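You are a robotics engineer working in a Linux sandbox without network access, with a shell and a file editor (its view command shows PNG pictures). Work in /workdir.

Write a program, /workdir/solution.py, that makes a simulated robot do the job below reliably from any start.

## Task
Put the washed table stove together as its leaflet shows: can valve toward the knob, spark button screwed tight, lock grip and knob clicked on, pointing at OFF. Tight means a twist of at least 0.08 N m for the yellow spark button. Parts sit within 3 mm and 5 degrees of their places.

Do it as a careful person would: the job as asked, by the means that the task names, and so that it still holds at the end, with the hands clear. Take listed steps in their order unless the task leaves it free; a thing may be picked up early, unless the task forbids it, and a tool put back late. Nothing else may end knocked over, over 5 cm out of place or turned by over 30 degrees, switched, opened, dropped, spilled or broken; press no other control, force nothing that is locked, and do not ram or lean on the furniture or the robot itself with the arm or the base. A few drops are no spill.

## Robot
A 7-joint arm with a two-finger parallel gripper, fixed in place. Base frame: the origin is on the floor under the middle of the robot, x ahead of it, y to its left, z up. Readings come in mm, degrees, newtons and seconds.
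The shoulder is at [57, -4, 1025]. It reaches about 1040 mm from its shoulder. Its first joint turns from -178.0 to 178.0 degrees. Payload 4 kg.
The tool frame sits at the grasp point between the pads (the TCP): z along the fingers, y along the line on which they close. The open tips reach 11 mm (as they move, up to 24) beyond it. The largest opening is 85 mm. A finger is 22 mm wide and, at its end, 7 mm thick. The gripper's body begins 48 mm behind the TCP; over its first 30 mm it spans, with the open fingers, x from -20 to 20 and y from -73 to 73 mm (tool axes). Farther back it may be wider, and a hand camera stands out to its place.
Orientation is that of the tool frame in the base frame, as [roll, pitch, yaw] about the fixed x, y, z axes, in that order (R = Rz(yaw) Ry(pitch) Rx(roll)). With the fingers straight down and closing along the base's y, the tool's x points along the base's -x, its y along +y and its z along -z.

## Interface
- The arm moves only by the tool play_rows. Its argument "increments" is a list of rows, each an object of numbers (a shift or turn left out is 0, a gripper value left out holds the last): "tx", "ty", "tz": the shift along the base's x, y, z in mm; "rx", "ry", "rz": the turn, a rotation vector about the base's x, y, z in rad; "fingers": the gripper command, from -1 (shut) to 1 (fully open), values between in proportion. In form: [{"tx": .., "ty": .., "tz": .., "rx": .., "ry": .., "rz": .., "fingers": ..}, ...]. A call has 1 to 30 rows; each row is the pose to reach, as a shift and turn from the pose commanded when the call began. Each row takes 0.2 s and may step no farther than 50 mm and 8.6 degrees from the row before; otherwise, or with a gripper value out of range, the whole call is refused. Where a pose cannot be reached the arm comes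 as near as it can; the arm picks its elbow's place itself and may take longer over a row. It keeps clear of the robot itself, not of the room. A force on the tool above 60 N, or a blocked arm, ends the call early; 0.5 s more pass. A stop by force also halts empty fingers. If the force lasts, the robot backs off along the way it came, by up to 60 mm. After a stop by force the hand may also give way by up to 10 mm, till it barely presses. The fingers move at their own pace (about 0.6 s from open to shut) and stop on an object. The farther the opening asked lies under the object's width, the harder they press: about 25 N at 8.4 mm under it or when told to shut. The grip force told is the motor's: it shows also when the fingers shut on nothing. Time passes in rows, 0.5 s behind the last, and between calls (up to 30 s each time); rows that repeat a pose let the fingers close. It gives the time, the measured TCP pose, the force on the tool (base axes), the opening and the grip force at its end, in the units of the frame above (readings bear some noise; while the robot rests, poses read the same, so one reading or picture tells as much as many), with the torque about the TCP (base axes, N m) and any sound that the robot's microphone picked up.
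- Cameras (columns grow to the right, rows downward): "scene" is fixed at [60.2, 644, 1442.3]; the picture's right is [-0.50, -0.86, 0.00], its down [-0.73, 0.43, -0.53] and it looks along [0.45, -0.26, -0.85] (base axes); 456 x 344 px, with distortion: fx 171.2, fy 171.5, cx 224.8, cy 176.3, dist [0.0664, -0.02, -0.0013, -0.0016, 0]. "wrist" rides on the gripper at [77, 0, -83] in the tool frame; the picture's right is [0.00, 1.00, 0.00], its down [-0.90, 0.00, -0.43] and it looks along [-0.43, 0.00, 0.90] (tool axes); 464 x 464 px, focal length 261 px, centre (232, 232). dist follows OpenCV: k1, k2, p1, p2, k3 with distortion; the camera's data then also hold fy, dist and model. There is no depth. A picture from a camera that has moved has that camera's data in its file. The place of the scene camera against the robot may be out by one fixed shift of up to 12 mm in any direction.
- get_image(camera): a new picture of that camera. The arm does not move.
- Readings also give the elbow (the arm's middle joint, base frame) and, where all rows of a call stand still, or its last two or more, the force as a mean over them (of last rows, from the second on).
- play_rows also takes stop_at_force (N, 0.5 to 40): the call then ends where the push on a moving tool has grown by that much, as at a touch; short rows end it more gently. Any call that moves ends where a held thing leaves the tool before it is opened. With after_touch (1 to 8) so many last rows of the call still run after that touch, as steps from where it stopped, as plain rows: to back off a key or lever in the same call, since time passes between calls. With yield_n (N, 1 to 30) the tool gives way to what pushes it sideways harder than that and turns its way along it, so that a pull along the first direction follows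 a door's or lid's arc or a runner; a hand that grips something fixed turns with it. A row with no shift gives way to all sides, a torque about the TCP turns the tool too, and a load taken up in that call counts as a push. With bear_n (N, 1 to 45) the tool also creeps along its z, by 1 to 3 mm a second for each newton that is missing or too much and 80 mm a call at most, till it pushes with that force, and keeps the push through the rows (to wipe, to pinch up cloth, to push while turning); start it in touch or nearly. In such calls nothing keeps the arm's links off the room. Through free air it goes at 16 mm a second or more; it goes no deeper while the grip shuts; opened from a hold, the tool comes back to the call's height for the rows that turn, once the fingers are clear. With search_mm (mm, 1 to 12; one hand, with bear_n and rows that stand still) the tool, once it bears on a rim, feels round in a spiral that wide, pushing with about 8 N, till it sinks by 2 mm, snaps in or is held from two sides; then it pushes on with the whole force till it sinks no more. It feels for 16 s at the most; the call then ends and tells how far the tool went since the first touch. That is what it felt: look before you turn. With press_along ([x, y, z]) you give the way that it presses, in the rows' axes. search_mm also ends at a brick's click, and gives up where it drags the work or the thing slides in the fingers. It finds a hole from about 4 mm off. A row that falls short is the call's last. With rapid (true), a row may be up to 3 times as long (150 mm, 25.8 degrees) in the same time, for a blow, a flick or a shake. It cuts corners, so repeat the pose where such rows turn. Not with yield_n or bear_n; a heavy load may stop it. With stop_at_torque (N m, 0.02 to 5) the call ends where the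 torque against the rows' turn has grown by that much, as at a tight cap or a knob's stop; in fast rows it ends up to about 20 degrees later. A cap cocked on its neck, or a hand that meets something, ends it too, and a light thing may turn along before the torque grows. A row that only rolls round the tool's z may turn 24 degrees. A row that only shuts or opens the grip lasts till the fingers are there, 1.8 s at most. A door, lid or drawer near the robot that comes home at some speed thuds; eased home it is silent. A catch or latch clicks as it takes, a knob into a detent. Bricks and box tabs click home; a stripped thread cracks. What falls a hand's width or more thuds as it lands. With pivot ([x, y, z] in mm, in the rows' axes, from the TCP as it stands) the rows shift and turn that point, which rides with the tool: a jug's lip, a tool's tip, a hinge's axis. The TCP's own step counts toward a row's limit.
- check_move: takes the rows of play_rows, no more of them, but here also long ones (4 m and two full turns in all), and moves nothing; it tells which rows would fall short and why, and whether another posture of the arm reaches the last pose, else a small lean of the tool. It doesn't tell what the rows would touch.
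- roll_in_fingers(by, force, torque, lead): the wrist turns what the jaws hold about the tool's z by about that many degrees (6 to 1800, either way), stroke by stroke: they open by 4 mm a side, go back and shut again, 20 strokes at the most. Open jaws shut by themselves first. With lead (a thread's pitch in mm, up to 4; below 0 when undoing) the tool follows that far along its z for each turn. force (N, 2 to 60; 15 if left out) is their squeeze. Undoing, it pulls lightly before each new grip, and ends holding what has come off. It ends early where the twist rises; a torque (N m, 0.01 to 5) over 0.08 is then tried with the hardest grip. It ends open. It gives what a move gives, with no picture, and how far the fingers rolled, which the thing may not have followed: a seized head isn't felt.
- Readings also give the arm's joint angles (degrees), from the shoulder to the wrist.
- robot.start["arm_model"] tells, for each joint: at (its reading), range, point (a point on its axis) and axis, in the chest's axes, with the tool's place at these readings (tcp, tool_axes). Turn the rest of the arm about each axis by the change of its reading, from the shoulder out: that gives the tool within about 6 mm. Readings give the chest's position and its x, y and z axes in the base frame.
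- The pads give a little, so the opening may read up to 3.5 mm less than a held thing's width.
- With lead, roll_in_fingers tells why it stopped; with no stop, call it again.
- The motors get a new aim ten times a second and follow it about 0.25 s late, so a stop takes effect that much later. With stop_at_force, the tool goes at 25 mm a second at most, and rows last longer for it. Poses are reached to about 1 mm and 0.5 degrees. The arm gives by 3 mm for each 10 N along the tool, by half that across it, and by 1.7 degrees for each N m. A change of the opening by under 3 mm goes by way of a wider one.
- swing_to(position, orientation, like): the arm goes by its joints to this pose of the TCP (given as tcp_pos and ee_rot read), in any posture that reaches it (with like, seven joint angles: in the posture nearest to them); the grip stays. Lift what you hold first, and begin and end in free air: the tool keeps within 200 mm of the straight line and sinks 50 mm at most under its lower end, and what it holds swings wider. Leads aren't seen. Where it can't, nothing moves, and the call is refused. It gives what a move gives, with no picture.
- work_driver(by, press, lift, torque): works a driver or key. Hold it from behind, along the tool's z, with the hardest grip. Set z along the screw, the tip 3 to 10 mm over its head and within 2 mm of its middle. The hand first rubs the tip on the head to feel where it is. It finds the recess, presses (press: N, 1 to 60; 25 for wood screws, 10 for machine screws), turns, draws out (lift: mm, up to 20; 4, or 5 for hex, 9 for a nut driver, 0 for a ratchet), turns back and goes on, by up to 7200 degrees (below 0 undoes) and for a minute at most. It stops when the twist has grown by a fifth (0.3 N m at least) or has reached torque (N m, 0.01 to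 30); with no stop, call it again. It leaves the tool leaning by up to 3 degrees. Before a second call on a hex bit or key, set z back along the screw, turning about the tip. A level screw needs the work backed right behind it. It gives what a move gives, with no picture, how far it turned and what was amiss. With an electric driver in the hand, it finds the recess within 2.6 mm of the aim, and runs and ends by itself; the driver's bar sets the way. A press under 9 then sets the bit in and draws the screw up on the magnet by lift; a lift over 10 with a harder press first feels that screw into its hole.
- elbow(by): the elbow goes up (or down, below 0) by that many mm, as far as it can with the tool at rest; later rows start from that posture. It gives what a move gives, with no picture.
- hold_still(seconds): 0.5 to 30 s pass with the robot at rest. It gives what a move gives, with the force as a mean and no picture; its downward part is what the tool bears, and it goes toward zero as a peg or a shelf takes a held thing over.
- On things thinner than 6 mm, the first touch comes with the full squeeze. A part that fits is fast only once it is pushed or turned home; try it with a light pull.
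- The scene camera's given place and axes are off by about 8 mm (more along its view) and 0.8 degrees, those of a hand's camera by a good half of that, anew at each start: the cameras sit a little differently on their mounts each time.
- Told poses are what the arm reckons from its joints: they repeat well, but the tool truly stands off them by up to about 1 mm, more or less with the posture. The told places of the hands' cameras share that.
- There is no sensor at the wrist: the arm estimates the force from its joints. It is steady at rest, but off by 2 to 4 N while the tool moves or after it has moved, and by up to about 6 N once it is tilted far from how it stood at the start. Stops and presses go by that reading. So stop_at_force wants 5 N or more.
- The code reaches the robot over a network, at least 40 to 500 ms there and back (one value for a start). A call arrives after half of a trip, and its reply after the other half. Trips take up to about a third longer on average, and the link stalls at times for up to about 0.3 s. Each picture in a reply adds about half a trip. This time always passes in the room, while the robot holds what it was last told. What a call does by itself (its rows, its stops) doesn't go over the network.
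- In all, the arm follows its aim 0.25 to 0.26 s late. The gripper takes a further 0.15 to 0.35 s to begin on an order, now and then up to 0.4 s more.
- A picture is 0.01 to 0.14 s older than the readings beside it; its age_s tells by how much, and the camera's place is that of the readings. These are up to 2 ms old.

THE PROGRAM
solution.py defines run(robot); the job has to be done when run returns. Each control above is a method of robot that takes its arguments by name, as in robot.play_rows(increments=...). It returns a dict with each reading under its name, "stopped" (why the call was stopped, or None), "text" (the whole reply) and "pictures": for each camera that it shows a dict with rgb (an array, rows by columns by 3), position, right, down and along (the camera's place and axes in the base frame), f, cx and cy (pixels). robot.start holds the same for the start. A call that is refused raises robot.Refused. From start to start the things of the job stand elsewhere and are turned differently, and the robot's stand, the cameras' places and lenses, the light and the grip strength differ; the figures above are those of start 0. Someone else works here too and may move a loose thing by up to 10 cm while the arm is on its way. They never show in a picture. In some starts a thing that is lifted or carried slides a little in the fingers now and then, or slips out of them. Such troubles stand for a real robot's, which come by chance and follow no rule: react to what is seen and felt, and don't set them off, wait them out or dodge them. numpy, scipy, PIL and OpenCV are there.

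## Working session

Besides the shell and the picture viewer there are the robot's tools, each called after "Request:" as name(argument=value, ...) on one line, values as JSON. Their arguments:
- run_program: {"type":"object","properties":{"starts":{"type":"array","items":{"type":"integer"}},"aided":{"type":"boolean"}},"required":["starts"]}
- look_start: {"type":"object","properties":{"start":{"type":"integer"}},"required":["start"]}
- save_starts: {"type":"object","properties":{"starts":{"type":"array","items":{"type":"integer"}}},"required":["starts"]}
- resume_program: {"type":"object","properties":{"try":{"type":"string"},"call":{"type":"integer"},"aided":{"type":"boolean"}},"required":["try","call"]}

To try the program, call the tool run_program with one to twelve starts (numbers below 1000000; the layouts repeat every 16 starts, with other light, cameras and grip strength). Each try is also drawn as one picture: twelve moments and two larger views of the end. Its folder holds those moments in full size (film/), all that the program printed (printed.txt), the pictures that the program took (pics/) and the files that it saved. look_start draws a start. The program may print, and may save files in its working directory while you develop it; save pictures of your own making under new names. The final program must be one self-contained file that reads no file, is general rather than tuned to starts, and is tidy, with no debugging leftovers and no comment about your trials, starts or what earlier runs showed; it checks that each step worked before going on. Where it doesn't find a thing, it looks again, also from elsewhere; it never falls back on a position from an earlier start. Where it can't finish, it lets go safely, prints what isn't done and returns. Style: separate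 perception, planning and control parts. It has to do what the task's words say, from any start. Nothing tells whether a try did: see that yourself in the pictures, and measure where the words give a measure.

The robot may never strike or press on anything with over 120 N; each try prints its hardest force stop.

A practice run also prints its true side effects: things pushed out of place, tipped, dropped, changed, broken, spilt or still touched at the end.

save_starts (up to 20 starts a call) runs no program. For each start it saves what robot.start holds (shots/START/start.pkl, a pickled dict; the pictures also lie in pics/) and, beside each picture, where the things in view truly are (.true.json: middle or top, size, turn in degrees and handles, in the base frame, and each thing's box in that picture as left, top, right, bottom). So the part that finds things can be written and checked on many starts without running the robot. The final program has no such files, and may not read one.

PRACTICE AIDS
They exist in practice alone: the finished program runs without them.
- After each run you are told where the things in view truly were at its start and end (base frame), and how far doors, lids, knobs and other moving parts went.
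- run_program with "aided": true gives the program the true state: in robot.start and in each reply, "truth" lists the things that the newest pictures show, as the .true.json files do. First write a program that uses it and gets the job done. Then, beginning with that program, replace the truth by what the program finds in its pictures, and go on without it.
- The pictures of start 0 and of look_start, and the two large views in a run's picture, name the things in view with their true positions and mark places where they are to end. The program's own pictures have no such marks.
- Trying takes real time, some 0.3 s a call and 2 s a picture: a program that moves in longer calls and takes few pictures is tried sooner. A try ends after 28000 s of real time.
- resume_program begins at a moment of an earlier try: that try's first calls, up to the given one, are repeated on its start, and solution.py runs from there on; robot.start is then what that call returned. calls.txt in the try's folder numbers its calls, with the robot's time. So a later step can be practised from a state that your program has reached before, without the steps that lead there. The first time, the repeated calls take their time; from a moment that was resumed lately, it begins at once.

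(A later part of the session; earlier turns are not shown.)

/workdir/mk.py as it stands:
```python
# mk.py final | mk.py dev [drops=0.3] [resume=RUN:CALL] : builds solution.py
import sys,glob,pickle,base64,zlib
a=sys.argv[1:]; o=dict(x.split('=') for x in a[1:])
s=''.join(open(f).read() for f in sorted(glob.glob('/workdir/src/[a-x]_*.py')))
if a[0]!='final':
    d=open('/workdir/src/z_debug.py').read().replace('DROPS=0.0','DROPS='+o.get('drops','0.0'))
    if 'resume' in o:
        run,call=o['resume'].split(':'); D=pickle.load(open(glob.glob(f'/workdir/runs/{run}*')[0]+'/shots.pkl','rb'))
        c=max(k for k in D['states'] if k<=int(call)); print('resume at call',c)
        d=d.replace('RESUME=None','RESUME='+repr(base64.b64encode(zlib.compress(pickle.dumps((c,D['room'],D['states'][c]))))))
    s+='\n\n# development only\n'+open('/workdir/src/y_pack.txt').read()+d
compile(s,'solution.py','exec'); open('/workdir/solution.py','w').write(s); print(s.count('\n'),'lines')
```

```bash
cd /workdir; cat src/h_job.py
```

```text
SURVEY = [(220, -20), (470, -20), (470, -210), (340, -260), (220, -210), (85, -260), (-50, -210), (-185, -260),
          (-320, -210), (-320, -20)]
HOPS = [(0, 0), (-1.2, 0), (1.2, 0), (0, 1.1), (0, -1.1), (-2.4, 0), (2.4, 0), (-1.2, -1.1), (1.2, 1.1), (-1.2, 1.1),
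        (1.2, -1.1), (0, 2.2), (0, -2.2)]
STEPS = [PAN, HEAD, CAP, RING, SUPPORT, CRADLE, CAN, COVER, BATTERY, BUTTON, LOCK, KNOB]
HELD_BY = {PAN: HEAD, HEAD: CAP, CRADLE: CAN, CAN: COVER, BATTERY: BUTTON, BUTTON: BUTTON}


class Job:
    def __init__(self, robot):
        self.hand, self.arm = Hand(robot), Arm(robot.start)
        self.world = self.planner = self.plan = None

    # ---- moving about

    def glide(self, goal):
        poses = crossing(self.arm, self.hand.pose, self.hand.joints[6], goal, 38)
        self.hand.play(through([self.arm.within_reach(pose) for pose in poses]))

    def straighten(self, drift=20):
        """Swings the elbow back upright, in steps so small that the tool stays where it is."""
        pose, joints = self.hand.pose, self.hand.joints
        if abs(wrap(joints[2])) > drift:
            for share in np.linspace(0, 1, int(abs(wrap(joints[2])) / 28) + 2)[1:]:
                if not self.hand.swing(pose, joints + share * wrap(self.arm.joints(pose) - joints)):
                    return

    def travel(self, goal, opening=None):
        """Goes to the lowest clear pose above the goal."""
        hand, widest = self.hand, max(self.hand.opening, opening or 0)
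        goal = self.planner.above(goal, widest)
        for drift in (25, 0, 0):
            self.straighten(drift)
            hand.follow(self.planner.route(hand.pose, hand.joints[6], goal, widest), opening)
            if gap(hand.pose, goal) < 8 and angle_between(hand.pose, goal) < 3:
                return self.straighten()
        raise Trouble("the arm fell short")

    def rise(self):
        """Draws the hand clear of what is round it, gently at first."""
        hand, world = self.hand, self.world
        way = UP if world.load else self.planner.way_out(hand.pose, hand.opening, world.all_but())[0]
        first = shift(*(way * (15 if way is UP else 35))) @ hand.pose
        if hand.play(between(hand.pose, first, 4), stop_at_force=25) and world.load:
            raise Trouble("it is stuck")
        hand.follow(through([hand.pose, self.planner.above(first, hand.opening)], 25))

    # ---- looking

    def look(self):
        return self.world.adopt(self.hand.view())

    def look_at_load(self):
        world, view = self.world, self.look()
        world.load.follow(view, world.hiders(self.hand.pose[:3, 3]))
        return world.adopt(view)

    def look_round(self, point, distance=280):
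        views = []
        for side, lean in ((-25, 10), (0, 45), (25, 10)):
            self.travel(self.planner.aloft(self.arm.viewpoint(point, distance, side, lean=lean), 85), 85)
            views.append(self.look())
        return views

    def glimpses(self):
        """Views of the stove with its rough pose: first from where the scene camera shows red, then from all round."""
        places = [reddest_place(self.hand.view("scene"))]
        places += [carry(turn(z=bearing), (550, 0, TABLE_GUESS)) for bearing in (0, 50, 100, -50, -100)]
        for near in places:
            for distance in (370, 400, 340):
                if near is not None:
                    pose = self.arm.viewpoint(near, distance)
                    if not self.hand.swing(pose, self.arm.joints(pose)):
                        self.glide(pose)
                    view = self.hand.view()
                    near = reddest_place(view)
                    if near is not None and (case := find_case(view, near)) is not None:
                        yield view, case

    def find_stove(self):
        """Locates the stove and calibrates the hand's camera on it; returns the views."""
        for first, case in self.glimpses():
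            views = [first]
            for distance, side, roll, lean in ((300, 30, 0, 25), (230, 0, 100, 0), (230, 0, -100, 0), (300, -30, 0, 25)):
                self.glide(self.arm.viewpoint(carry(case, (0, -20, 60)), distance, side, roll, lean))
                views.append(self.hand.view())
            if calibration := calibrate(views, case):
                self.world = World(*calibration)
                self.planner = Planner(self.arm, self.world)
                return [self.world.adopt(view) for view in views]
        raise Failure("the stove is not to be found")

    def survey(self):
        views = self.find_stove()
        world = self.world
        for x, y in SURVEY:
            self.glide(self.arm.viewpoint(carry(world.case.pose, (x, y, 0)), 370))
            views.append(self.look())
        self.hand.camera, self.hand.bias = reconcile(views)
        world.take_stock(views)
        world.map_obstacles(views)
        world.things += [Thing(kind, world.case.pose, lost=True) for kind in STEPS
                         for _ in range(LOOSE[kind] - sum(thing.kind is kind for thing in world.things))]
        for thing in world.things:
            if thing.lost:
                with contextlib.suppress(Trouble, Failure):
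                    self.seek(thing)
                world.map_obstacles(views)

    def look_past_load(self):
        """Views from where the load hides least of the stove."""
        world, start, view, views = self.world, self.hand.pose, self.look(), []
        steps = [np.array([x, y, 110.0]) for x, y in itertools.product(range(-210, 211, 70), repeat=2)]
        steps = [step for step in steps if self.arm.strain(shift(*step) @ start) < 1
                 and world.over_table(start[:3, 3] + step, 30)]
        steps.sort(key=lambda step: -world.shown(world.case, view, step))
        while steps and len(views) < 3:
            self.travel(self.planner.aloft(shift(*steps[0]) @ start, self.hand.opening))
            views.append(self.look_at_load())
            steps = [step for step in steps if np.linalg.norm(step - steps[0]) > 90]
        return views or [view]

    def find_stove_again(self):
        world = self.world
        for distance in (330, 400):
            views = self.look_past_load() if world.load else self.look_round(world.case.middle, distance)
            if world.refit(world.case, views, 5, (1, 1, 0, 0, 0, 0.3)) or world.recover_case(views):
                return
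        raise Trouble("the stove is not in sight")

    def recover(self, views, point):
        """Searches the views for each lost thing, the largest first, and looks closer at what shows only faintly."""
        world = self.world
        for thing in sorted((thing for thing in world.things if thing.lost), key=lambda thing: -thing.kind.radius):
            seats = seats_for(thing.kind, world, 1) if thing.kind in self.due()[:1] else []
            places = [seated(seat) for seat in seats]
            if FAINT < world.recover(thing, views, point, places) < CLEAR:
                world.recover(thing, views + self.look_round(thing.middle, 220), thing.middle, places)
            if not thing.lost:
                thing.seat = next((seat for seat in seats if thing.kind.fits(thing.pose, seated(seat))), None)

    def review(self, point, distance=280):
        """Looks afresh at what is round a point, and searches there for what is no longer where it was."""
        world, point = self.world, np.r_[point[:2], self.world.table + 40]
        views = self.look_round(point, distance)
        if world.in_sight(world.case, views) and not world.refit(world.case, views, 5, (1, 1, 0, 0, 0, 0.3)):
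            self.find_stove_again()
        self.recover(views, point)
        fitted = [thing.kind for thing in world.things if thing.seat]
        moved = [thing for thing in world.near(point, 130, world.case)
                 if not (thing.seat and HELD_BY.get(thing.kind) in fitted) and world.in_sight(thing, views)
                 and not (world.sits(thing, seated(thing.seat), views) if thing.seat else world.refit(thing, views))]
        seats = [thing.seat for thing in moved]
        for thing in moved:
            thing.lost, thing.seat = True, None
        if moved:
            self.recover(views, point)
        for thing, seat in zip(moved, seats):
            if thing.lost and seat and not world.seen_through(thing, seated(seat), views):
                thing.lost, thing.seat = False, seat

    def seek(self, thing):
        """Searches the table for a lost thing, from where it was last seen outward."""
        places = [carry(self.world.case.pose, (x, y, 0)) for x, y in SURVEY + [(-75, 0), (75, 0)]]
        places.sort(key=lambda place: np.linalg.norm(place - thing.middle))
        for distance, place in itertools.product((280, 220), places):
            self.review(place, distance)
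            if not thing.lost:
                return
        raise Failure(f"the {thing.kind.name} is not to be found")

    # ---- handling

    def pick(self, plan):
        hand, world, thing, grip = self.hand, self.world, plan.thing, plan.grip
        way = self.planner.way_out(thing.pose @ grip.tool, grip.wide, world.all_but())[0]

        def hovering(height):
            tool, top = thing.pose @ grip.tool, carry(thing.pose, thing.kind.corners)[:, 2].max()
            lowest = carry(tool, (0, 0, tip_reach(grip.wide)))[2] - 11 * np.hypot(*tool[:2, 2])
            return shift(*(way * (top + height - lowest) / way[2])) @ tool

        self.travel(hovering(12), grip.wide)
        for height in (12, 6):
            view = self.look()
            if world.in_sight(thing, [view]) and not world.refit(thing, [view]) and not thing.doubted:
                thing.doubted = True
                raise Trouble("it is not where it was")
            hand.move(hovering(height))
        tool, thing.doubted = thing.pose @ grip.tool, False
        if hand.feel(tool, 4, way) or not hand.grip(grip.width):
            self.planner.failed.append(tool)
            world.phantoms += [thing.middle] * (hand.opening < 1)
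            hand.open(grip.wide)
            raise Trouble("the fingers did not get hold of it")
        view = self.look()
        world.refit(thing, [view], 5, (0.3, 0.3, 0.02, 0.1, 0.1, 0.5) if world.rested(thing.kind, thing.pose) is not None
                    else (1, 1, 0.7, 2, 2, 2))
        world.load = Load(thing, carry(inverse(grip.tool), grip.touch), view)
        self.rise()

    def tool_at(self, seat, height, aside=(0, 0)):
        """The pose that holds the load so far above its seat, and so far along and across the pads."""
        tool = seated(seat, height) @ inverse(self.world.load.held)
        across = unit(tool[:3, 1] * [1, 1, 0])
        return shift(*(aside[0] * np.cross([0, 0, 1], across) + aside[1] * across)) @ tool

    def sight_seat(self, seat, views, anchor):
        """Follows the stove and the bearer of the seat; returns False if the newest view denies the stove's place."""
        world = self.world
        world.place(world.case, anchor)
        shown = [world.shown(world.case, view) for view in views]
        if shown[-1] > 30 and not world.refit(world.case, views[-1:], 4, (0.3, 0.3, 0, 0, 0, 0.1), 0.0):
            return False
        if sum(shown) > 150:
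            world.refit(world.case, views, 5, (0.3, 0.3, 0, 0, 0, 0.1))
        else:
            world.refit(world.case, views, 0, (0.1, 0.1, 0, 0, 0, 0.03))
        if seat.host is not world.case:
            world.refit(seat.host, views, 3, (0.3, 0.3, 0, 0, 0, 0.2), 0.4)
        return True

    def approach(self, seat, sure=False):
        """Brings the load right over its seat."""
        self.travel(self.tool_at(seat, seat.entry + 15))
        views, anchor = [], self.world.case.pose
        for height in (seat.entry + 12, seat.entry + 4):
            views.append(self.look_at_load())
            if seat.host and not self.sight_seat(seat, views, anchor) and not sure:
                self.rise()
                self.find_stove_again()
                return self.approach(seat, True)
            self.hand.move(self.tool_at(seat, height))

    def insert(self, plan, hops):
        """Sinks the load into its seat, a little aside each time that it meets a rim; returns whether it is in."""
        hand, load, seat, kind = self.hand, self.world.load, plan.seat, plan.thing.kind
        clicks = seat.host and kind in (LOCK, KNOB)
        for k, aside in enumerate(hops):
            if k:
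                raised = shift(z=self.tool_at(seat, seat.entry + 8)[2, 3] - hand.pose[2, 3]) @ hand.pose
                hand.play(between(hand.pose, raised, 10) + between(raised, self.tool_at(seat, seat.entry + 4, aside), 2))
            hand.sounds.clear()
            hand.feel(self.tool_at(seat, plan.drop or (-6 if clicks else -2), aside), 1.5)
            self.look_at_load()
            short = (carry(hand.pose @ load.held, kind.corners) - carry(seated(seat, plan.drop), kind.corners))[:, 2].max()
            if "snap" in hand.sounds if clicks else short < seat.caught:
                return True
        return False

    def put(self, plan):
        hand, world, seat = self.hand, self.world, plan.seat
        self.approach(seat)
        if not self.insert(plan, HOPS[:5]):
            if gap(world.load.held, world.load.gripped) > 2.5:
                raise Trouble("it has slid in the fingers")
            self.rise()
            self.find_stove_again()
            self.approach(seat, True)
            if not self.insert(plan, HOPS):
                raise Trouble("it does not go in")
        hand.open(plan.grip.loose)
        plan.thing.pose, world.load = seated(seat), None
        if plan.thing.kind is BUTTON and seat.host:
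            self.screw(plan)
        self.rise()
        hand.open(85)
        if plan.thing.kind is CAN and seat.host:
            self.centre(plan)

    def centre(self, plan):
        """Pinches the can again if it has dropped askew into its cradle, and draws it to the middle."""
        hand, world, can = self.hand, self.world, plan.thing
        for _ in range(3):
            views = [self.look()]
            world.refit(world.case, views, 5, (0.5, 0.5, 0, 0, 0, 0.2), 0.5)
            place, tool = seated(plan.seat), seated(plan.seat, plan.drop) @ plan.grip.tool
            if not world.refit(can, views, 6, (2, 2, 0.3, 0.3, 0.3, 0.5)) or CAN.astray(can.pose, place)[0] < 1.2:
                return
            start = shift(*(place[:3, 2] * ((can.middle - carry(place, CAN.middle)) @ place[:3, 2]))) @ tool
            self.travel(start, plan.grip.loose)
            if not hand.feel(start, 4) and hand.grip(plan.grip.width):
                hand.move(tool)
                hand.move(tool)
            hand.open(plan.grip.loose)
            can.pose = place
            self.rise()
            hand.open(85)

    def screw(self, plan):
        """Screws the button tight; undoes it again if it jams early or never gets tight."""
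        hand, rolled = self.hand, 0
        for tips in (81, 79.5, 78.5, 78.5, 78.5):
            hand.open(plan.grip.loose + 4)
            hand.move(flat(*plan.thing.pose[:2, 3], self.world.table + tips + tip_reach(plan.grip.width),
                           yaw_of(hand.pose) + 180) @ DOWN)
            stopped = hand.call("roll_in_fingers", by=800, force=25, torque=0.15, lead=1.5)
            rolled += hand.reading["fingers rolled"]
            if stopped and hand.reading["fingers rolled"] < 60 and rolled > 500:
                return
        hand.call("roll_in_fingers", by=-1800, force=25, lead=-1.5)
        hand.open(plan.grip.loose)
        raise Trouble("it does not screw in")

    def check(self, plan):
        """Notes the part as fitted if a picture shows it in its seat; the button has shown that by getting tight."""
        world, thing, seat, views = self.world, plan.thing, plan.seat, [self.look()]
        world.refit(world.case, views, 5, (0.5, 0.5, 0, 0, 0, 0.2), 0.5)
        if world.sits(thing, seated(seat), views) and "pop" not in self.hand.sounds or thing.kind is BUTTON:
            thing.seat = seat

    def let_go(self):
        """Sets a held part down in a free place, and draws the hand clear."""
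        hand, world, plan = self.hand, self.world, self.plan
        if world.load and hand.held_width:
            back = plan._replace(seat=Seat(None, plan.thing.pose, 0, np.inf), drop=0)
            for choice in (self.planner.aside(plan.thing, plan.grip._replace(tool=inverse(world.load.held))), back):
                if choice and hand.held_width:
                    with contextlib.suppress(Trouble):
                        self.rise()
                        self.put(choice)
        if world.load and hand.held_width:
            level = (plan.thing.middle - carry(hand.pose @ world.load.held, plan.thing.kind.middle))[:2]
            hand.play(between(hand.pose, shift(*level) @ hand.pose, 5), stop_at_force=8.0)
            hand.feel(shift(z=world.table - hand.pose[2, 3]) @ hand.pose, 5)
        if world.load:
            plan.thing.pose, plan.thing.lost, world.load = hand.pose @ world.load.held, True, None
        hand.open(max(plan.grip.loose, hand.opening))
        self.rise()

    # ---- the job

    def due(self):
        """The kinds of which a part is still to be fitted, in the leaflet's order."""
        if not self.world or not self.world.things:
            return STEPS
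        return [kind for kind in STEPS if any(thing.kind is kind and not thing.seat for thing in self.world.things)]

    def attempt(self, kind):
        """Tries to bring a part of this kind to its seat or nearer to it; an unfinished plan is cleared up first."""
        things = [thing for thing in self.world.things if thing.kind is kind and not thing.seat]
        if self.plan:
            self.let_go()
            thing, self.plan = self.plan.thing, None
            thing.lost = True
            self.review(thing.middle)
        elif any(thing.lost for thing in things):
            self.seek(next(thing for thing in things if thing.lost))
        elif plan := self.planner.next_move(kind):
            self.plan = plan
            self.pick(plan)
            self.put(plan)
            self.plan = None
            if plan.seat.host:
                self.check(plan)
            if not plan.thing.seat:
                plan.thing.lost = True
                self.review(plan.thing.middle)
        else:
            things[0].lost = True
            self.review(things[0].middle)

    def assemble(self):
        attempts = Counter()
        while self.due():
            kind = self.due()[0]
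            attempts[kind] += 1
            if attempts[kind] > 12 + 4 * LOOSE[kind]:
                raise Failure(f"the {kind.name} could not be fitted")
            try:
                self.attempt(kind)
                if not self.due():
                    self.review(self.world.case.middle)
            except Trouble as trouble:
                print(f"{kind.name}: {trouble}")


def run(robot):
    job = Job(robot)
    try:
        job.survey()
        job.assemble()
    except (Trouble, Failure) as reason:
        print(f"Giving up: {reason}.")
        with contextlib.suppress(Trouble):
            if job.plan:
                job.let_go()
    print("Not fitted: " + ", ".join(kind.name for kind in job.due()) if job.due() else "The stove is put together.")
```

```bash
cd /workdir; cat src/e_arm.py src/f_plan.py
```

```text
# ======================================================================================
# Planning
# ======================================================================================

DOWN = turn(y=180)


def tool_pose(reading):
    pose = shift(*reading["tcp_pos"])
    pose[:3, :3] = Rotation.from_euler("xyz", reading["ee_rot"], degrees=True).as_matrix()
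    return pose


class Arm:
    """The arm's kinematics with its elbow upright."""

    def __init__(self, start):
        model = start["arm_model"]
        points = np.array(model["point"]) @ np.array(start["chest axes"]) + start["chest position"]
        tcp = np.array(model["tcp"]) @ np.array(start["chest axes"]) + start["chest position"]
        self.shoulder = np.r_[points[0, :2], points[1, 2]]
        self.upper, self.fore = np.linalg.norm(points[3] - points[1]), np.linalg.norm(points[5] - points[3])
        self.hand = np.linalg.norm(tcp - points[5])
        self.longest, self.shortest = self.upper + self.fore - 7, 262.0
        self.camera = inverse(tool_pose(start)) @ View(start["pictures"]["wrist"], tool_pose(start), 85).told

    def wrist(self, tool):
        return tool[:3, 3] - self.hand * tool[:3, 2] - self.shoulder

    def joints(self, tool):
        wrist = self.wrist(tool)
        cosine = (wrist @ wrist - self.upper ** 2 - self.fore ** 2) / (2 * self.upper * self.fore)
        elbow = np.arccos(np.clip(cosine, -1, 1))
        lift = np.arctan2(np.hypot(*wrist[:2]), wrist[2]) - np.arctan2(self.fore * np.sin(elbow),
                                                                       self.upper + self.fore * np.cos(elbow))
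        base, lift, elbow = np.degrees([np.arctan2(wrist[1], wrist[0]), lift, elbow])
        rest = turn(y=-lift - elbow) @ turn(z=-base) @ tool @ turn(z=180)
        fifth, seventh = -np.degrees(np.arctan2([rest[1, 2], rest[2, 1]], [rest[0, 2], -rest[2, 0]]))
        return np.array([base, lift, 0.0, elbow, fifth, tilt_of(rest), seventh])

    @staticmethod
    def orientation(joints):
        return (turn(z=joints[0]) @ turn(y=joints[1] + joints[3]) @ turn(z=-joints[4]) @ turn(y=joints[5])
                @ turn(z=180 - joints[6]))

    def strain(self, tool):
        """How near to its limits the arm is in this pose: 0 at ease, infinite out of reach."""
        length = np.linalg.norm(self.wrist(tool))
        if not self.shortest - 0.5 <= length <= self.longest + 0.5:
            return np.inf
        joints = self.joints(tool)
        room = np.array([(self.longest - length) / 35, (length - self.shortest) / 30, (125 - abs(joints[4])) / 40,
                         (joints[5] - 14) / 18, (113 - joints[5]) / 10, (168 - abs(joints[6])) / 30])
        return np.inf if room.min() < -0.03 else float((np.maximum(1 - room, 0) ** 2).sum())

    def within_reach(self, tool):
        """The pose, moved level toward or away from the shoulder as far as the arm's length demands."""
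        wrist = self.wrist(tool)
        length = np.clip(np.linalg.norm(wrist), self.shortest + 2, self.longest - 2)
        level = np.sqrt(max(length ** 2 - wrist[2] ** 2, 1.0))
        return shift(*(unit(wrist[:2]) * level - wrist[:2])) @ tool

    def bearing(self, point):
        return np.degrees(np.arctan2(*(point[:2] - self.shoulder[:2])[::-1]))

    def viewpoint(self, target, distance, side=0, roll=0, lean=25):
        """An easy pose that aims the hand's camera at a point, leaning sideways, rolled and leaning out by so much."""
        def aimed(lean):
            tool = turn(z=self.bearing(target)) @ turn(x=side) @ turn(y=-lean) @ turn(z=180 + roll) @ DOWN
            camera = tool @ self.camera
            return self.within_reach(shift(*(target - distance * camera[:3, 2] - camera[:3, 3])) @ tool)

        leans = sorted(range(0, 51, 5), key=lambda other: abs(other - lean + 2))
        return min(map(aimed, leans), key=lambda tool: round(self.strain(tool), 1))


def between(a, b, step=40.0, turn_step=7.5):
    """Poses on the straight way from a to b, without a."""
    count = max(1, int(np.ceil(max(gap(a, b) / step, angle_between(a, b) / turn_step))))
    return [blend(a, b, share) for share in np.arange(1, count + 1) / count]


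def crossing(arm, start, roll, goal, step):
    """Poses from the start, where the last joint reads roll, to the goal, on which the wrist turns as its joints allow."""
    first, last = arm.joints(start), arm.joints(goal)
    first[6] = roll + wrap(first[6] - roll)
    count = int(max(gap(start, goal) / step, np.abs(last - first).max() / 7)) + 1
    return [shift(*(start[:3, 3] * (1 - k) + goal[:3, 3] * k)) @ arm.orientation(first * (1 - k) + last * k)
            for k in np.arange(count + 1) / count]


def through(corners, step=42.0):
    """Rows along straight ways from each pose to the next, that come to rest at the last."""
    return [pose for a, b in zip(corners, corners[1:]) if gap(a, b) + angle_between(a, b) > 0.05
            for pose in between(a, b, step, 8.2)] + corners[-1:]


Grip = namedtuple("Grip", "tool touch width wide loose cost")
Grip.__doc__ = """The tool and the middle of its touch in the part's frame, the part's width there, the openings for
coming to the part and for leaving it, and how poor a grip it is."""
Seat = namedtuple("Seat", "host pose entry caught drops room lean cost slant", defaults=((0,), 4.0, 66.0, 0.0, np.eye(4)))
Seat.__doc__ = """A part's pose in the frame of the thing that bears it, how far it sinks into that place, the height
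under which it is caught in it, the heights from which it may be let go where the fingers cannot follow it, the most
room that they can have there, how far they may lean, how poor a choice it is, and how it is tilted on the way in."""
Plan = namedtuple("Plan", "cost thing grip seat drop")
UP = np.array([0.0, 0.0, 1.0])
BOWS = (0, 20, -20, 40, -40, 65, -65, 95, -95)


def pinches(point, headings, tilts, width, cost=0.0, wide=None, corner=0.0):
    """Grips whose finger tips reach a point of the part. At heading 0 they close along the part's y.

    A tilted tip brings its lower corner to the point, if that is to lie so far off the tip's middle.
    """
    for heading, flip, tilt in itertools.product(headings, (0, 180), tilts):
        tips = flat(*point, heading + flip) @ DOWN @ turn(y=tilt) @ shift(x=corner * np.clip(tilt / 20, -1, 1))
        yield Grip(tips @ shift(z=-tip_reach(width)), np.add(point, (0, 0, 5)), width, wide or min(width + 18, 85),
                   min(width + 5, 85), cost + (tilt / 40) ** 2)


def clasps(touch, headings, width, lean=(0, 0, 0), cost=0.8):
    """Grips from all round on a point of the part, for when it has fallen over; the pads' ends or corners hold it."""
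    for heading, flip, tilt in itertools.product(headings, (0, 180), range(-180, 180, 10)):
        frame = shift(*touch) @ turn(*lean) @ turn(z=heading + flip) @ DOWN @ turn(y=tilt)
        for aside, depth, poor in ((0, 10, 0.0), (0, 4.5, 0.3), (-8, 3.2, 0.7), (8, 3.2, 0.7)):
            yield Grip(frame @ shift(aside, 0, depth - tip_reach(width)), np.array(touch), width, min(width + 18, 85),
                       width + 5, cost + poor)


def spread_of(most, step=5):
    return range(-most, most + 1, step)


def can_grips(heights, leans, depth, cost=0.0):
    """Grips from the side whose finger tips pass the can's axis by this depth."""
    for heading, lean, height, flip in itertools.product(range(0, 360, 15), leans, heights, (0, 180)):
        tips = flat(0, 0, height, heading) @ DOWN @ turn(y=lean) @ turn(z=flip) @ shift(z=depth)
        yield Grip(tips @ shift(z=-tip_reach(65)), np.array([0, 0, height]), 65, 85, 70, cost + 0.03 * abs(height - 70))


def upright_grips(kind):
    all_round = range(0, 180, 15)
    if kind is PAN:
        yield from pinches((0, 0, PAN_FLOOR + 0.3), all_round, spread_of(45), 79, corner=8)
    elif kind is HEAD:
        yield from pinches((0, 0, 19), range(0, 180, 10), spread_of(65), 53.5)
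    elif kind is CAP:
        yield from pinches((0, 0, 7.5), all_round, spread_of(35), 51.5, corner=8)
    elif kind is RING:
        for heading in range(0, 360, 15):
            for height, cost in ((15, 0.0), (18, 0.6)):
                point = carry(turn(z=heading), (0, 42, height))
                yield from pinches(point, [heading], [*spread_of(30), -50, -40, 40, 50], 2.6, cost, wide=22)
    elif kind is SUPPORT:
        yield from pinches((11, 0, 28), [0], spread_of(50), 11.5)
        for height, cost in ((30, 1.8), (35, 2.1)):
            yield from pinches((0, 0, height), [90], spread_of(50), 57.5, cost, corner=6)
    elif kind is CRADLE:
        for side, (height, cost) in itertools.product((-1, 1), ((8, 0.0), (12, 0.5))):
            yield from pinches((side * 28, 0, height), [0], spread_of(30), 76, cost)
            for end in (-32, 32):
                yield from pinches((side * 28, end, height), [0], spread_of(30), 12, cost + 0.5)
            yield from pinches((0, side * 32, height + 4), [90], spread_of(45), 79.8, cost + 1.5)
    elif kind is CAN:
        yield from can_grips((70, 80), range(50, 131, 5), 7)
    elif kind is COVER:
        yield from pinches((0, 0, 31), [90], spread_of(50), 12, corner=10)
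        yield from pinches((0, 0, 32), [0], spread_of(50), 50, 0.7, corner=6)
    elif kind is BATTERY:
        yield from pinches((0, 0, 40), all_round, spread_of(40), 14, corner=6)
    elif kind is BUTTON:
        yield from pinches((0, 0, 14), all_round, spread_of(30, 10), 27.6, corner=6)
    elif kind is LOCK:
        yield from pinches((0, 0, 8), all_round, spread_of(30), 19.6, corner=6)
    elif kind is KNOB:
        yield from pinches((0, 0, 4), all_round, spread_of(30), 34, corner=6)


WAISTS = {HEAD: ([27], 53.5), CAP: ([10], 51.5), BATTERY: ([41, 25, 9], 14), BUTTON: ([14], 27.6), LOCK: ([13], 19.6),
          KNOB: ([8], 34)}


@functools.lru_cache(maxsize=None)
def grips_for(kind, fallen):
    grips = list(upright_grips(kind))
    if fallen and kind in WAISTS:
        heights, width = WAISTS[kind]
        grips += [grip for height in heights for grip in clasps((0, 0, height), range(0, 180, 30), width)]
    elif fallen and kind is SUPPORT:
        grips += [*clasps((12, 0, 27), [0], 11.5), *clasps((12, 0, 17), [90], 33.5),
                  *clasps((9, 0, 24), [0], 47.7, (90, 0, 0)), *clasps((0, 0, 40), [90], 57.5, cost=1.5)]
    elif fallen and kind is CAN:
        grips += [*can_grips((45, 60, 90), (60, 75, 90, 105), 7, 0.5), *can_grips((45, 60, 75, 90), (60, 75, 90, 105), 2, 1.5)]
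    return grips


def seats_for(kind, world, spins=24):
    """The free places that the leaflet has for this kind of part, in all the turns that are as good as each other."""
    def host(wanted):
        return next(thing for thing in world.things if thing.kind is wanted)

    case, any_way = world.case, [turn(z=360 * k / spins) for k in range(spins)]
    if kind is PAN:
        return [Seat(case, flat(*BURNER_AT, DECK, yaw), 16, 3.5) for yaw in (0, 90, 180, 270)]
    if kind is HEAD:
        return [Seat(case, shift(*BURNER_AT, DECK) @ way, 16, 8) for way in any_way]
    if kind is CAP:
        return [Seat(host(HEAD), shift(z=28) @ way, 6, 3.2, room=0.5) for way in any_way]
    if kind is RING:
        return [Seat(host(PAN), shift(z=PAN_FLOOR) @ way, 6, 3.2, (0, 2, 4), 0.5) for way in any_way]
    if kind is SUPPORT:
        seats = [Seat(host(PAN), turn(z=yaw) @ shift(67.0, 0, PAN_FLOOR), 12, 6) for yaw in (45, 135, 225, 315)]
        return [seat for seat in seats if not any(thing.seat and gap(thing.pose, seated(seat)) < 10 for thing in world.things)]
    if kind is CRADLE:
        level = [Seat(case, flat(*BAY_AT, BAY_FLOOR, yaw), 55, 15, (0, 4, 8, 12)) for yaw in (0, 180)]
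        return level + [seat._replace(entry=66, drops=(14, 18), cost=3.0, slant=turn(x=tilt))
                        for seat, tilt in zip(level, (10, -10))]
    if kind is CAN:
        lying_in_bay = shift(*BAY_AT, 44.3) @ turn(x=90) @ shift(z=-64.8)
        return [Seat(case, lying_in_bay @ way, 53, 10, (0, 4, 8, 11), 1.0) for way in any_way]
    if kind is COVER:
        return [Seat(case, flat(*BAY_AT, LEDGE, yaw), 26, 5) for yaw in (0, 180)]
    if kind is BATTERY:
        return [Seat(case, shift(*TUBE_AT, 30.5) @ way, 38, 15, (0, 2, 4, 8, 12), 2.0) for way in any_way]
    if kind is BUTTON:
        return [Seat(case, shift(*TUBE_AT, 58.5) @ way, 23, 9, lean=8) for way in any_way]
    if kind is LOCK:
        return [Seat(case, shift(*LOCK_AT, 58.5) @ way, 12, 2, lean=31) for way in any_way]
    return [Seat(case, flat(*KNOB_AT, 58.5, -90), 12, 2, lean=31)]


def seated(seat, drop=0.0):
    """The pose of a part in its seat, or so far above it."""
    pose = seat.host.pose @ seat.pose if seat.host else seat.pose
    return shift(z=drop) @ pose @ seat.slant if drop else pose


class Planner:
    """Chooses grips and ways that the arm can reach and that keep clear of everything on the table."""

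    def __init__(self, arm, world):
        self.arm, self.world, self.failed = arm, world, []

    @staticmethod
    def clearance(tool, opening, things):
        return apart(*hand_bulk(round(opening)), tool, things)

    @staticmethod
    def risk(clearance, least, ample):
        return np.inf if clearance < least else 3 * max(0.0, (ample - clearance) / (ample - least)) ** 2

    def strain(self, tool, rise):
        return max(self.arm.strain(tool), self.arm.strain(shift(z=rise) @ tool))

    def way_out(self, tool, opening, things):
        """How the open hand best leaves a pose, straight up or else back along its fingers, and its room on that way."""
        def room(way):
            return min(self.clearance(shift(*(way * far)) @ tool, opening, things) for far in (8, 18, 32))

        upward = room(UP)
        backward = room(-tool[:3, 2]) if upward < 1.0 else -np.inf
        return (-tool[:3, 2], backward) if backward > upward + 0.5 else (UP, upward)

    def table_risk(self, tool, grip):
        height = carry(tool, hand_bulk(round(grip.width))[1])[:, 2].min() - self.world.table
        room = self.world.room_for(carry(tool, hand_bulk(round(grip.wide))[1]))
        return np.inf if height < 1.0 else 0.15 * max(0.0, 15 - room)

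    def pick_risk(self, thing, grip):
        tool, world = thing.pose @ grip.tool, self.world
        risk = self.table_risk(tool, grip) + sum(gap(tool, other) < 15 and angle_between(tool, other) < 25
                                                 for other in self.failed)
        if risk < np.inf:
            risk += self.risk(self.clearance(tool, grip.wide, [thing]), 0.2, 1.0)
        if risk < np.inf:
            risk += self.risk(self.clearance(tool, grip.wide, world.all_but(thing)), 0.5, 8.0)
        return risk if risk == np.inf or self.way_out(tool, grip.wide, world.all_but())[1] > 0 else np.inf

    def place_risk(self, thing, plan):
        pose, grip, others = seated(plan.seat, plan.drop), plan.grip, self.world.all_but(thing)
        tool, least = pose @ grip.tool, min(0.0, plan.seat.room - 1.5)
        risk = self.table_risk(tool, grip)
        if risk < np.inf:
            risk += self.risk(min(self.clearance(tool, opening, others) for opening in (grip.width, grip.loose)),
                              least, plan.seat.room)
        return risk if risk == np.inf or self.way_out(tool, grip.loose, others + [Thing(thing.kind, pose)])[1] > least else np.inf

    def choose(self, thing, seats, most=20.0, held=None):
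        """The cheapest way to grip a thing, unless it is held, and bring it to a seat; or None. Dear checks come last."""
        def reachable(plan):
            yield plan._replace(cost=plan.cost + self.strain(thing.pose @ plan.grip.tool, 50))

        def picked(plan):
            for wide, cost in ((plan.grip.wide, 0), (plan.grip.width + 8, 1.0), (plan.grip.width + 4, 3.0)):
                grip = plan.grip._replace(wide=min(wide, 85))
                risk = self.pick_risk(thing, grip)
                yield plan._replace(cost=plan.cost + cost + risk, grip=grip)
                if risk < 1.0:
                    return

        def reached(plan):
            tools = goals @ plan.grip.tool
            for k in np.flatnonzero(-tools[:, 2, 2] > steepness):
                seat, key = seats[k], (plan.grip.width, *np.rint(tools[k, :3] * [20, 20, 20, 0.5] + 0.123).ravel())
                if key not in tried:
                    tried.add(key)
                    cost = plan.cost + seat.cost + self.strain(tools[k], seat.entry + 20)
                    yield from (plan._replace(cost=cost + 0.08 * drop, seat=seat, drop=drop) for drop in seat.drops)

        def placed(plan):
            yield plan._replace(cost=plan.cost + self.place_risk(thing, plan))

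        if not seats:
            return None
        goals, steepness = np.array([seated(seat, seat.drops[0]) for seat in seats]), np.cos(np.radians([seat.lean for seat in seats]))
        stages, order, tried = (reachable, picked, reached, placed), itertools.count(), set()
        grips = [held] if held else [grip for grip in grips_for(thing.kind, tilt_of(thing.pose) > 1)
                                     if thing.pose[2] @ grip.tool[:, 2] < -0.3
                                     and (-goals[:, 2] @ grip.tool[:, 2] > steepness).any()]
        heap = sorted((grip.cost, next(order), 2 if held else 0, Plan(grip.cost, thing, grip, None, 0)) for grip in grips)
        while heap:
            _, _, stage, plan = heapq.heappop(heap)
            if stage == len(stages):
                return plan
            for better in stages[stage](plan):
                if better.cost < most:
                    heapq.heappush(heap, (better.cost, next(order), stage + 1, better))
        return None

    def spare_spots(self, thing):
        """A few free places on the table, well apart, those first where the arm is most at ease."""
        world, spots, chosen = self.world, [], []
        for x, y in itertools.product(range(-300, 451, 30), range(-275, 51, 25)):
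            spot = world.on_table(*carry(world.case.pose, (x, y, 0))[:2])
            around = np.concatenate([carry(spot, circle(share * thing.kind.radius, z, 16)) for share, z in ((1, 8), (0.5, 1))])
            room = min(other.kind.shape.distance(carry(inverse(other.pose), around)).min() for other in world.all_but(thing))
            if world.over_table(spot[:3, 3], 0.5 * thing.kind.radius) and min(room, world.room_for(around)) > 8:
                far = abs(np.linalg.norm(spot[:2, 3] - self.arm.shoulder[:2]) - 500)
                spots.append((far / 100 + self.risk(room, 0, 90), len(spots), spot))
        for _, _, spot in sorted(spots):
            if all(gap(spot, other) > 90 for other in chosen):
                chosen.append(spot)
        return chosen[:3]

    def homeward(self, thing):
        """The place where a thing first stood, as a list of one seat if it is still free."""
        free = thing.home is not None and apart(thing.kind.shape, thing.kind.skin, thing.home, self.world.all_but(thing)) > 3
        return [Seat(None, thing.home, 0, np.inf)] if free else []

    @staticmethod
    def layings(kind, pose, cost):
        """The seats on the table that leave a thing as at this pose, for all that can be seen."""
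        spins = range(0, 360, 15) if kind.round and tilt_of(pose) > 1 else [0]
        return [Seat(None, pose @ turn(z=spin), 0, np.inf, cost=cost) for spin in spins]

    def stages(self, thing, seats, spot):
        """The ways to lay a thing on a spot from which new grips bring it to a seat, each with their cost."""
        kind, pose, stages = thing.kind, thing.pose, []
        for rest in kind.rests:
            if tilt_of(rest) > min(tilt_of(pose) + 20, 120):
                continue
            goals, onward = seats + [stage for stage in stages if tilt_of(stage.pose) < tilt_of(rest) - 30], {}
            for yaw in range(0, 360, 30):
                thing.pose, alike = spot @ turn(z=yaw) @ rest, yaw if tilt_of(rest) > 1 else yaw % (kind.period or 1)
                if alike not in onward:
                    onward[alike] = self.choose(thing, goals, 6.0 if tilt_of(rest) < 1 else 11.0)
                if onward[alike]:
                    stages += self.layings(kind, thing.pose, onward[alike].cost + 2.5)
        thing.pose = pose
        return stages

    def detour(self, thing, seats):
        """The cheapest way to lay a thing on the table so that new grips can bring it to a seat, or None."""
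        plans = (self.choose(thing, self.stages(thing, seats, spot)) for spot in self.spare_spots(thing))
        return next(filter(None, plans), None) or self.choose(thing, [home._replace(cost=8.0) for home in self.homeward(thing)
                                                                      if gap(home.pose, thing.pose) > 5])

    def aside(self, thing, held=None):
        """The cheapest way to get a thing to a free place on the table, or None."""
        seats = [seat for spot in self.spare_spots(thing) if held or gap(spot, thing.pose) > 80
                 for rest in thing.kind.rests for yaw in range(0, 360, 30)
                 for seat in self.layings(thing.kind, spot @ turn(z=yaw) @ rest, 1 + tilt_of(rest) / 20)]
        return self.choose(thing, seats + self.homeward(thing) * bool(held), held=held)

    def next_move(self, kind):
        """The best plan that brings a part of this kind to its seat or nearer to it, or that makes room; else None."""
        world, seats = self.world, seats_for(kind, self.world)
        loose = [thing for thing in world.all_but(world.case) if not thing.seat and thing.kind is not STAND]
        things = [thing for thing in loose if thing.kind is kind]
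        things = [thing for thing in things if thing.middle[2] > world.table + 50] or things
        if kind is SUPPORT:
            seats = [max(seats, key=lambda seat: np.linalg.norm(seated(seat)[:3, 3] - self.arm.shoulder))]
        plans = [self.choose(thing, seats) for thing in things if kind is not KNOB or tilt_of(thing.pose) < 50]
        if min((plan.cost for plan in plans if plan), default=np.inf) > 3.0:
            plans += [self.detour(thing, seats) for thing in things]
        best = min(filter(None, plans), key=lambda plan: plan.cost, default=None)
        for thing in things * (not best):
            others = sorted((other for other in world.near(thing.middle, thing.kind.radius + 60, thing) if other in loose),
                            key=lambda other: np.linalg.norm(other.middle - thing.middle) - other.kind.radius)
            best = best or next(filter(None, map(self.aside, others)), None)
        return best

    def bulk(self, opening):
        """Points on the hand and its load, in the tool frame."""
        points, load = hand_bulk(round(opening))[1], self.world.load
        return np.r_[points, carry(load.held, load.thing.kind.skin)] if load else points

    def lift(self, tool, opening):
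        """By how much the tool has to rise to be clear: with a load of what is near, else of all there is."""
        world, points = self.world, carry(tool, self.bulk(opening))
        lift = world.table + 25 - points[:, 2].min()
        for thing in world.all_but():
            corners = carry(thing.pose, thing.kind.corners)
            low = points[points[:, 2] < corners[:, 2].max() + 15]
            if world.load and len(low):
                outline = ConvexHull(corners[:, :2]).equations
                low = low[(low[:, :2] @ outline[:, :2].T + outline[:, 2]).max(axis=1) < 35]
            if len(low):
                lift = max(lift, corners[:, 2].max() + 15 - low[:, 2].min())
        return max(lift, 0.0)

    def above(self, tool, opening):
        return self.arm.within_reach(shift(z=self.lift(tool, opening)) @ tool)

    def aloft(self, tool, opening):
        """The lowest pose from this one upward that is clear of the things and of the obstacles."""
        tool = self.above(tool, opening)
        while self.world.room_for(carry(tool, self.bulk(opening))) < 10:
            tool = self.arm.within_reach(shift(z=10) @ tool)
        return tool

    def route(self, start, roll, goal, opening):
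        """Rows from the start to the goal that pass over the things and round the obstacles, or else over these too."""
        def rooms(poses):
            return np.array([self.world.room_for(carry(pose, bulk)) for pose in poses])

        def bowed(bow):
            side = unit(np.cross(UP, goal[:3, 3] - start[:3, 3])) * bow
            return [self.arm.within_reach(shift(*side * np.sin(np.pi * k / (len(straight) - 1))) @ pose)
                    for k, pose in enumerate(straight)]

        step, bulk = 27.0 if self.world.load else 42.0, self.bulk(opening)
        straight = crossing(self.arm, start, roll, goal, step - 4)
        needed = np.array([min(8, *(room - 3 + 0.2 * gap(pose, end) for room, end in zip(rooms([start, goal]), (start, goal))))
                           for pose in straight])
        level = next((way for way in map(bowed, BOWS) if (rooms(way) >= needed).all()), straight)
        places = np.array([pose[:2, 3] for pose in level])
        distances, lifts = np.linalg.norm(places[:, None] - places, axis=2), np.zeros(len(level))
        for _ in range(10):
            poses = [self.arm.within_reach(shift(z=lift) @ pose) for lift, pose in zip(lifts, level)]
            short = np.maximum([self.lift(pose, opening) for pose in poses], 25 * (rooms(poses) < needed))
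            if short.max() < 2:
                break
            lifts = (lifts + short - 0.6 * np.maximum(distances - 15, 0)).max(axis=1)
        return through([start] + poses + [goal], step + 6)
```

```bash
cd /workdir; python mk.py dev; cat /tmp/smoke.py | head -60; OMP_NUM_THREADS=1 timeout 500 python /tmp/smoke.py 2>&1 | tail -20
```

```text
2277 lines
import os,pickle,sys
os.chdir('/tmp'); g={'__name__':'solution'}
exec(open('/workdir/solution.py').read(),g)
st=pickle.load(open('/workdir/shots/3/start.pkl','rb'))
class R:
    start=st
    class Refused(Exception): pass
    def get_image(s,camera): return {'pictures':st['pictures']}
    def swing_to(s,**a): return dict(st,stopped=None)
    def play_rows(s,**a): return dict(st,stopped=None)
g['run'](R())
print(open('log.txt').read()[-1500:])
#96 drip pan: the arm fell short
#101 drip pan: the arm fell short
#106 drip pan: the arm fell short
#111 drip pan: the arm fell short
#116 drip pan: the arm fell short
#121 drip pan: the arm fell short
#126 drip pan: the arm fell short
#131 drip pan: the arm fell short
#136 drip pan: the arm fell short
#136 FAILED the drip pan could not be fitted
#136 end: cpu 21 wall 18 rss 332
32 play_21 t=0 z=1032.2 F=[0. 0. 0.] w=85.3/0.1 q3=2 q7=122  {'arm_model': "{'at': [60.24, 24.18, 2.36, 78.07, -0.99, 77.75, 122.13], 'range': [[-175.0, 175.0], [-126.0, 126.0], [-175.0, 175.0], [2.0, 145.0], [-175.0, 175.0], [-117.0, 117.0], [-175.0, 175.0]], 'point': [[60.0"}
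 #133 swing t=0 z=1032.2 F=[0. 0. 0.] w=85.3/0.1 q3=2 q7=122  {'arm_model': "{'at': [60.24, 24.18, 2.36, 78.07, -0.99, 77.75, 122.13], 'range': [[-175.0, 175.0], [-126.0, 126.0], [-175.0, 175.0], [2.0, 145.0], [-175.0, 175.0], [-117.0, 117.0], [-175.0, 175.0]], 'point': [[60.0"}
 #134 play_21 t=0 z=1032.2 F=[0. 0. 0.] w=85.3/0.1 q3=2 q7=122  {'arm_model': "{'at': [60.24, 24.18, 2.36, 78.07, -0.99, 77.75, 122.13], 'range': [[-175.0, 175.0], [-126.0, 126.0], [-175.0, 175.0], [2.0, 145.0], [-175.0, 175.0], [-117.0, 117.0], [-175.0, 175.0]], 'point': [[60.0"}
 #135 swing t=0 z=1032.2 F=[0. 0. 0.] w=85.3/0.1 q3=2 q7=122  {'arm_model': "{'at': [60.24, 24.18, 2.36, 78.07, -0.99, 77.75, 122.13], 'range': [[-175.0, 175.0], [-126.0, 126.0], [-175.0, 175.0], [2.0, 145.0], [-175.0, 175.0], [-117.0, 117.0], [-175.0, 175.0]], 'point': [[60.0"}
 #136 play_21 t=0 z=1032.2 F=[0. 0. 0.] w=85.3/0.1 q3=2 q7=122  {'arm_model': "{'at': [60.24, 24.18, 2.36, 78.07, -0.99, 77.75, 122.13], 'range': [[-175.0, 175.0], [-126.0, 126.0], [-175.0, 175.0], [2.0, 145.0], [-175.0, 175.0], [-117.0, 117.0], [-175.0, 175.0]], 'point': [[60.0"}
drip pan: the arm fell short
FAILED the drip pan could not be fitted
end: cpu 21 wall 18 rss 332
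```

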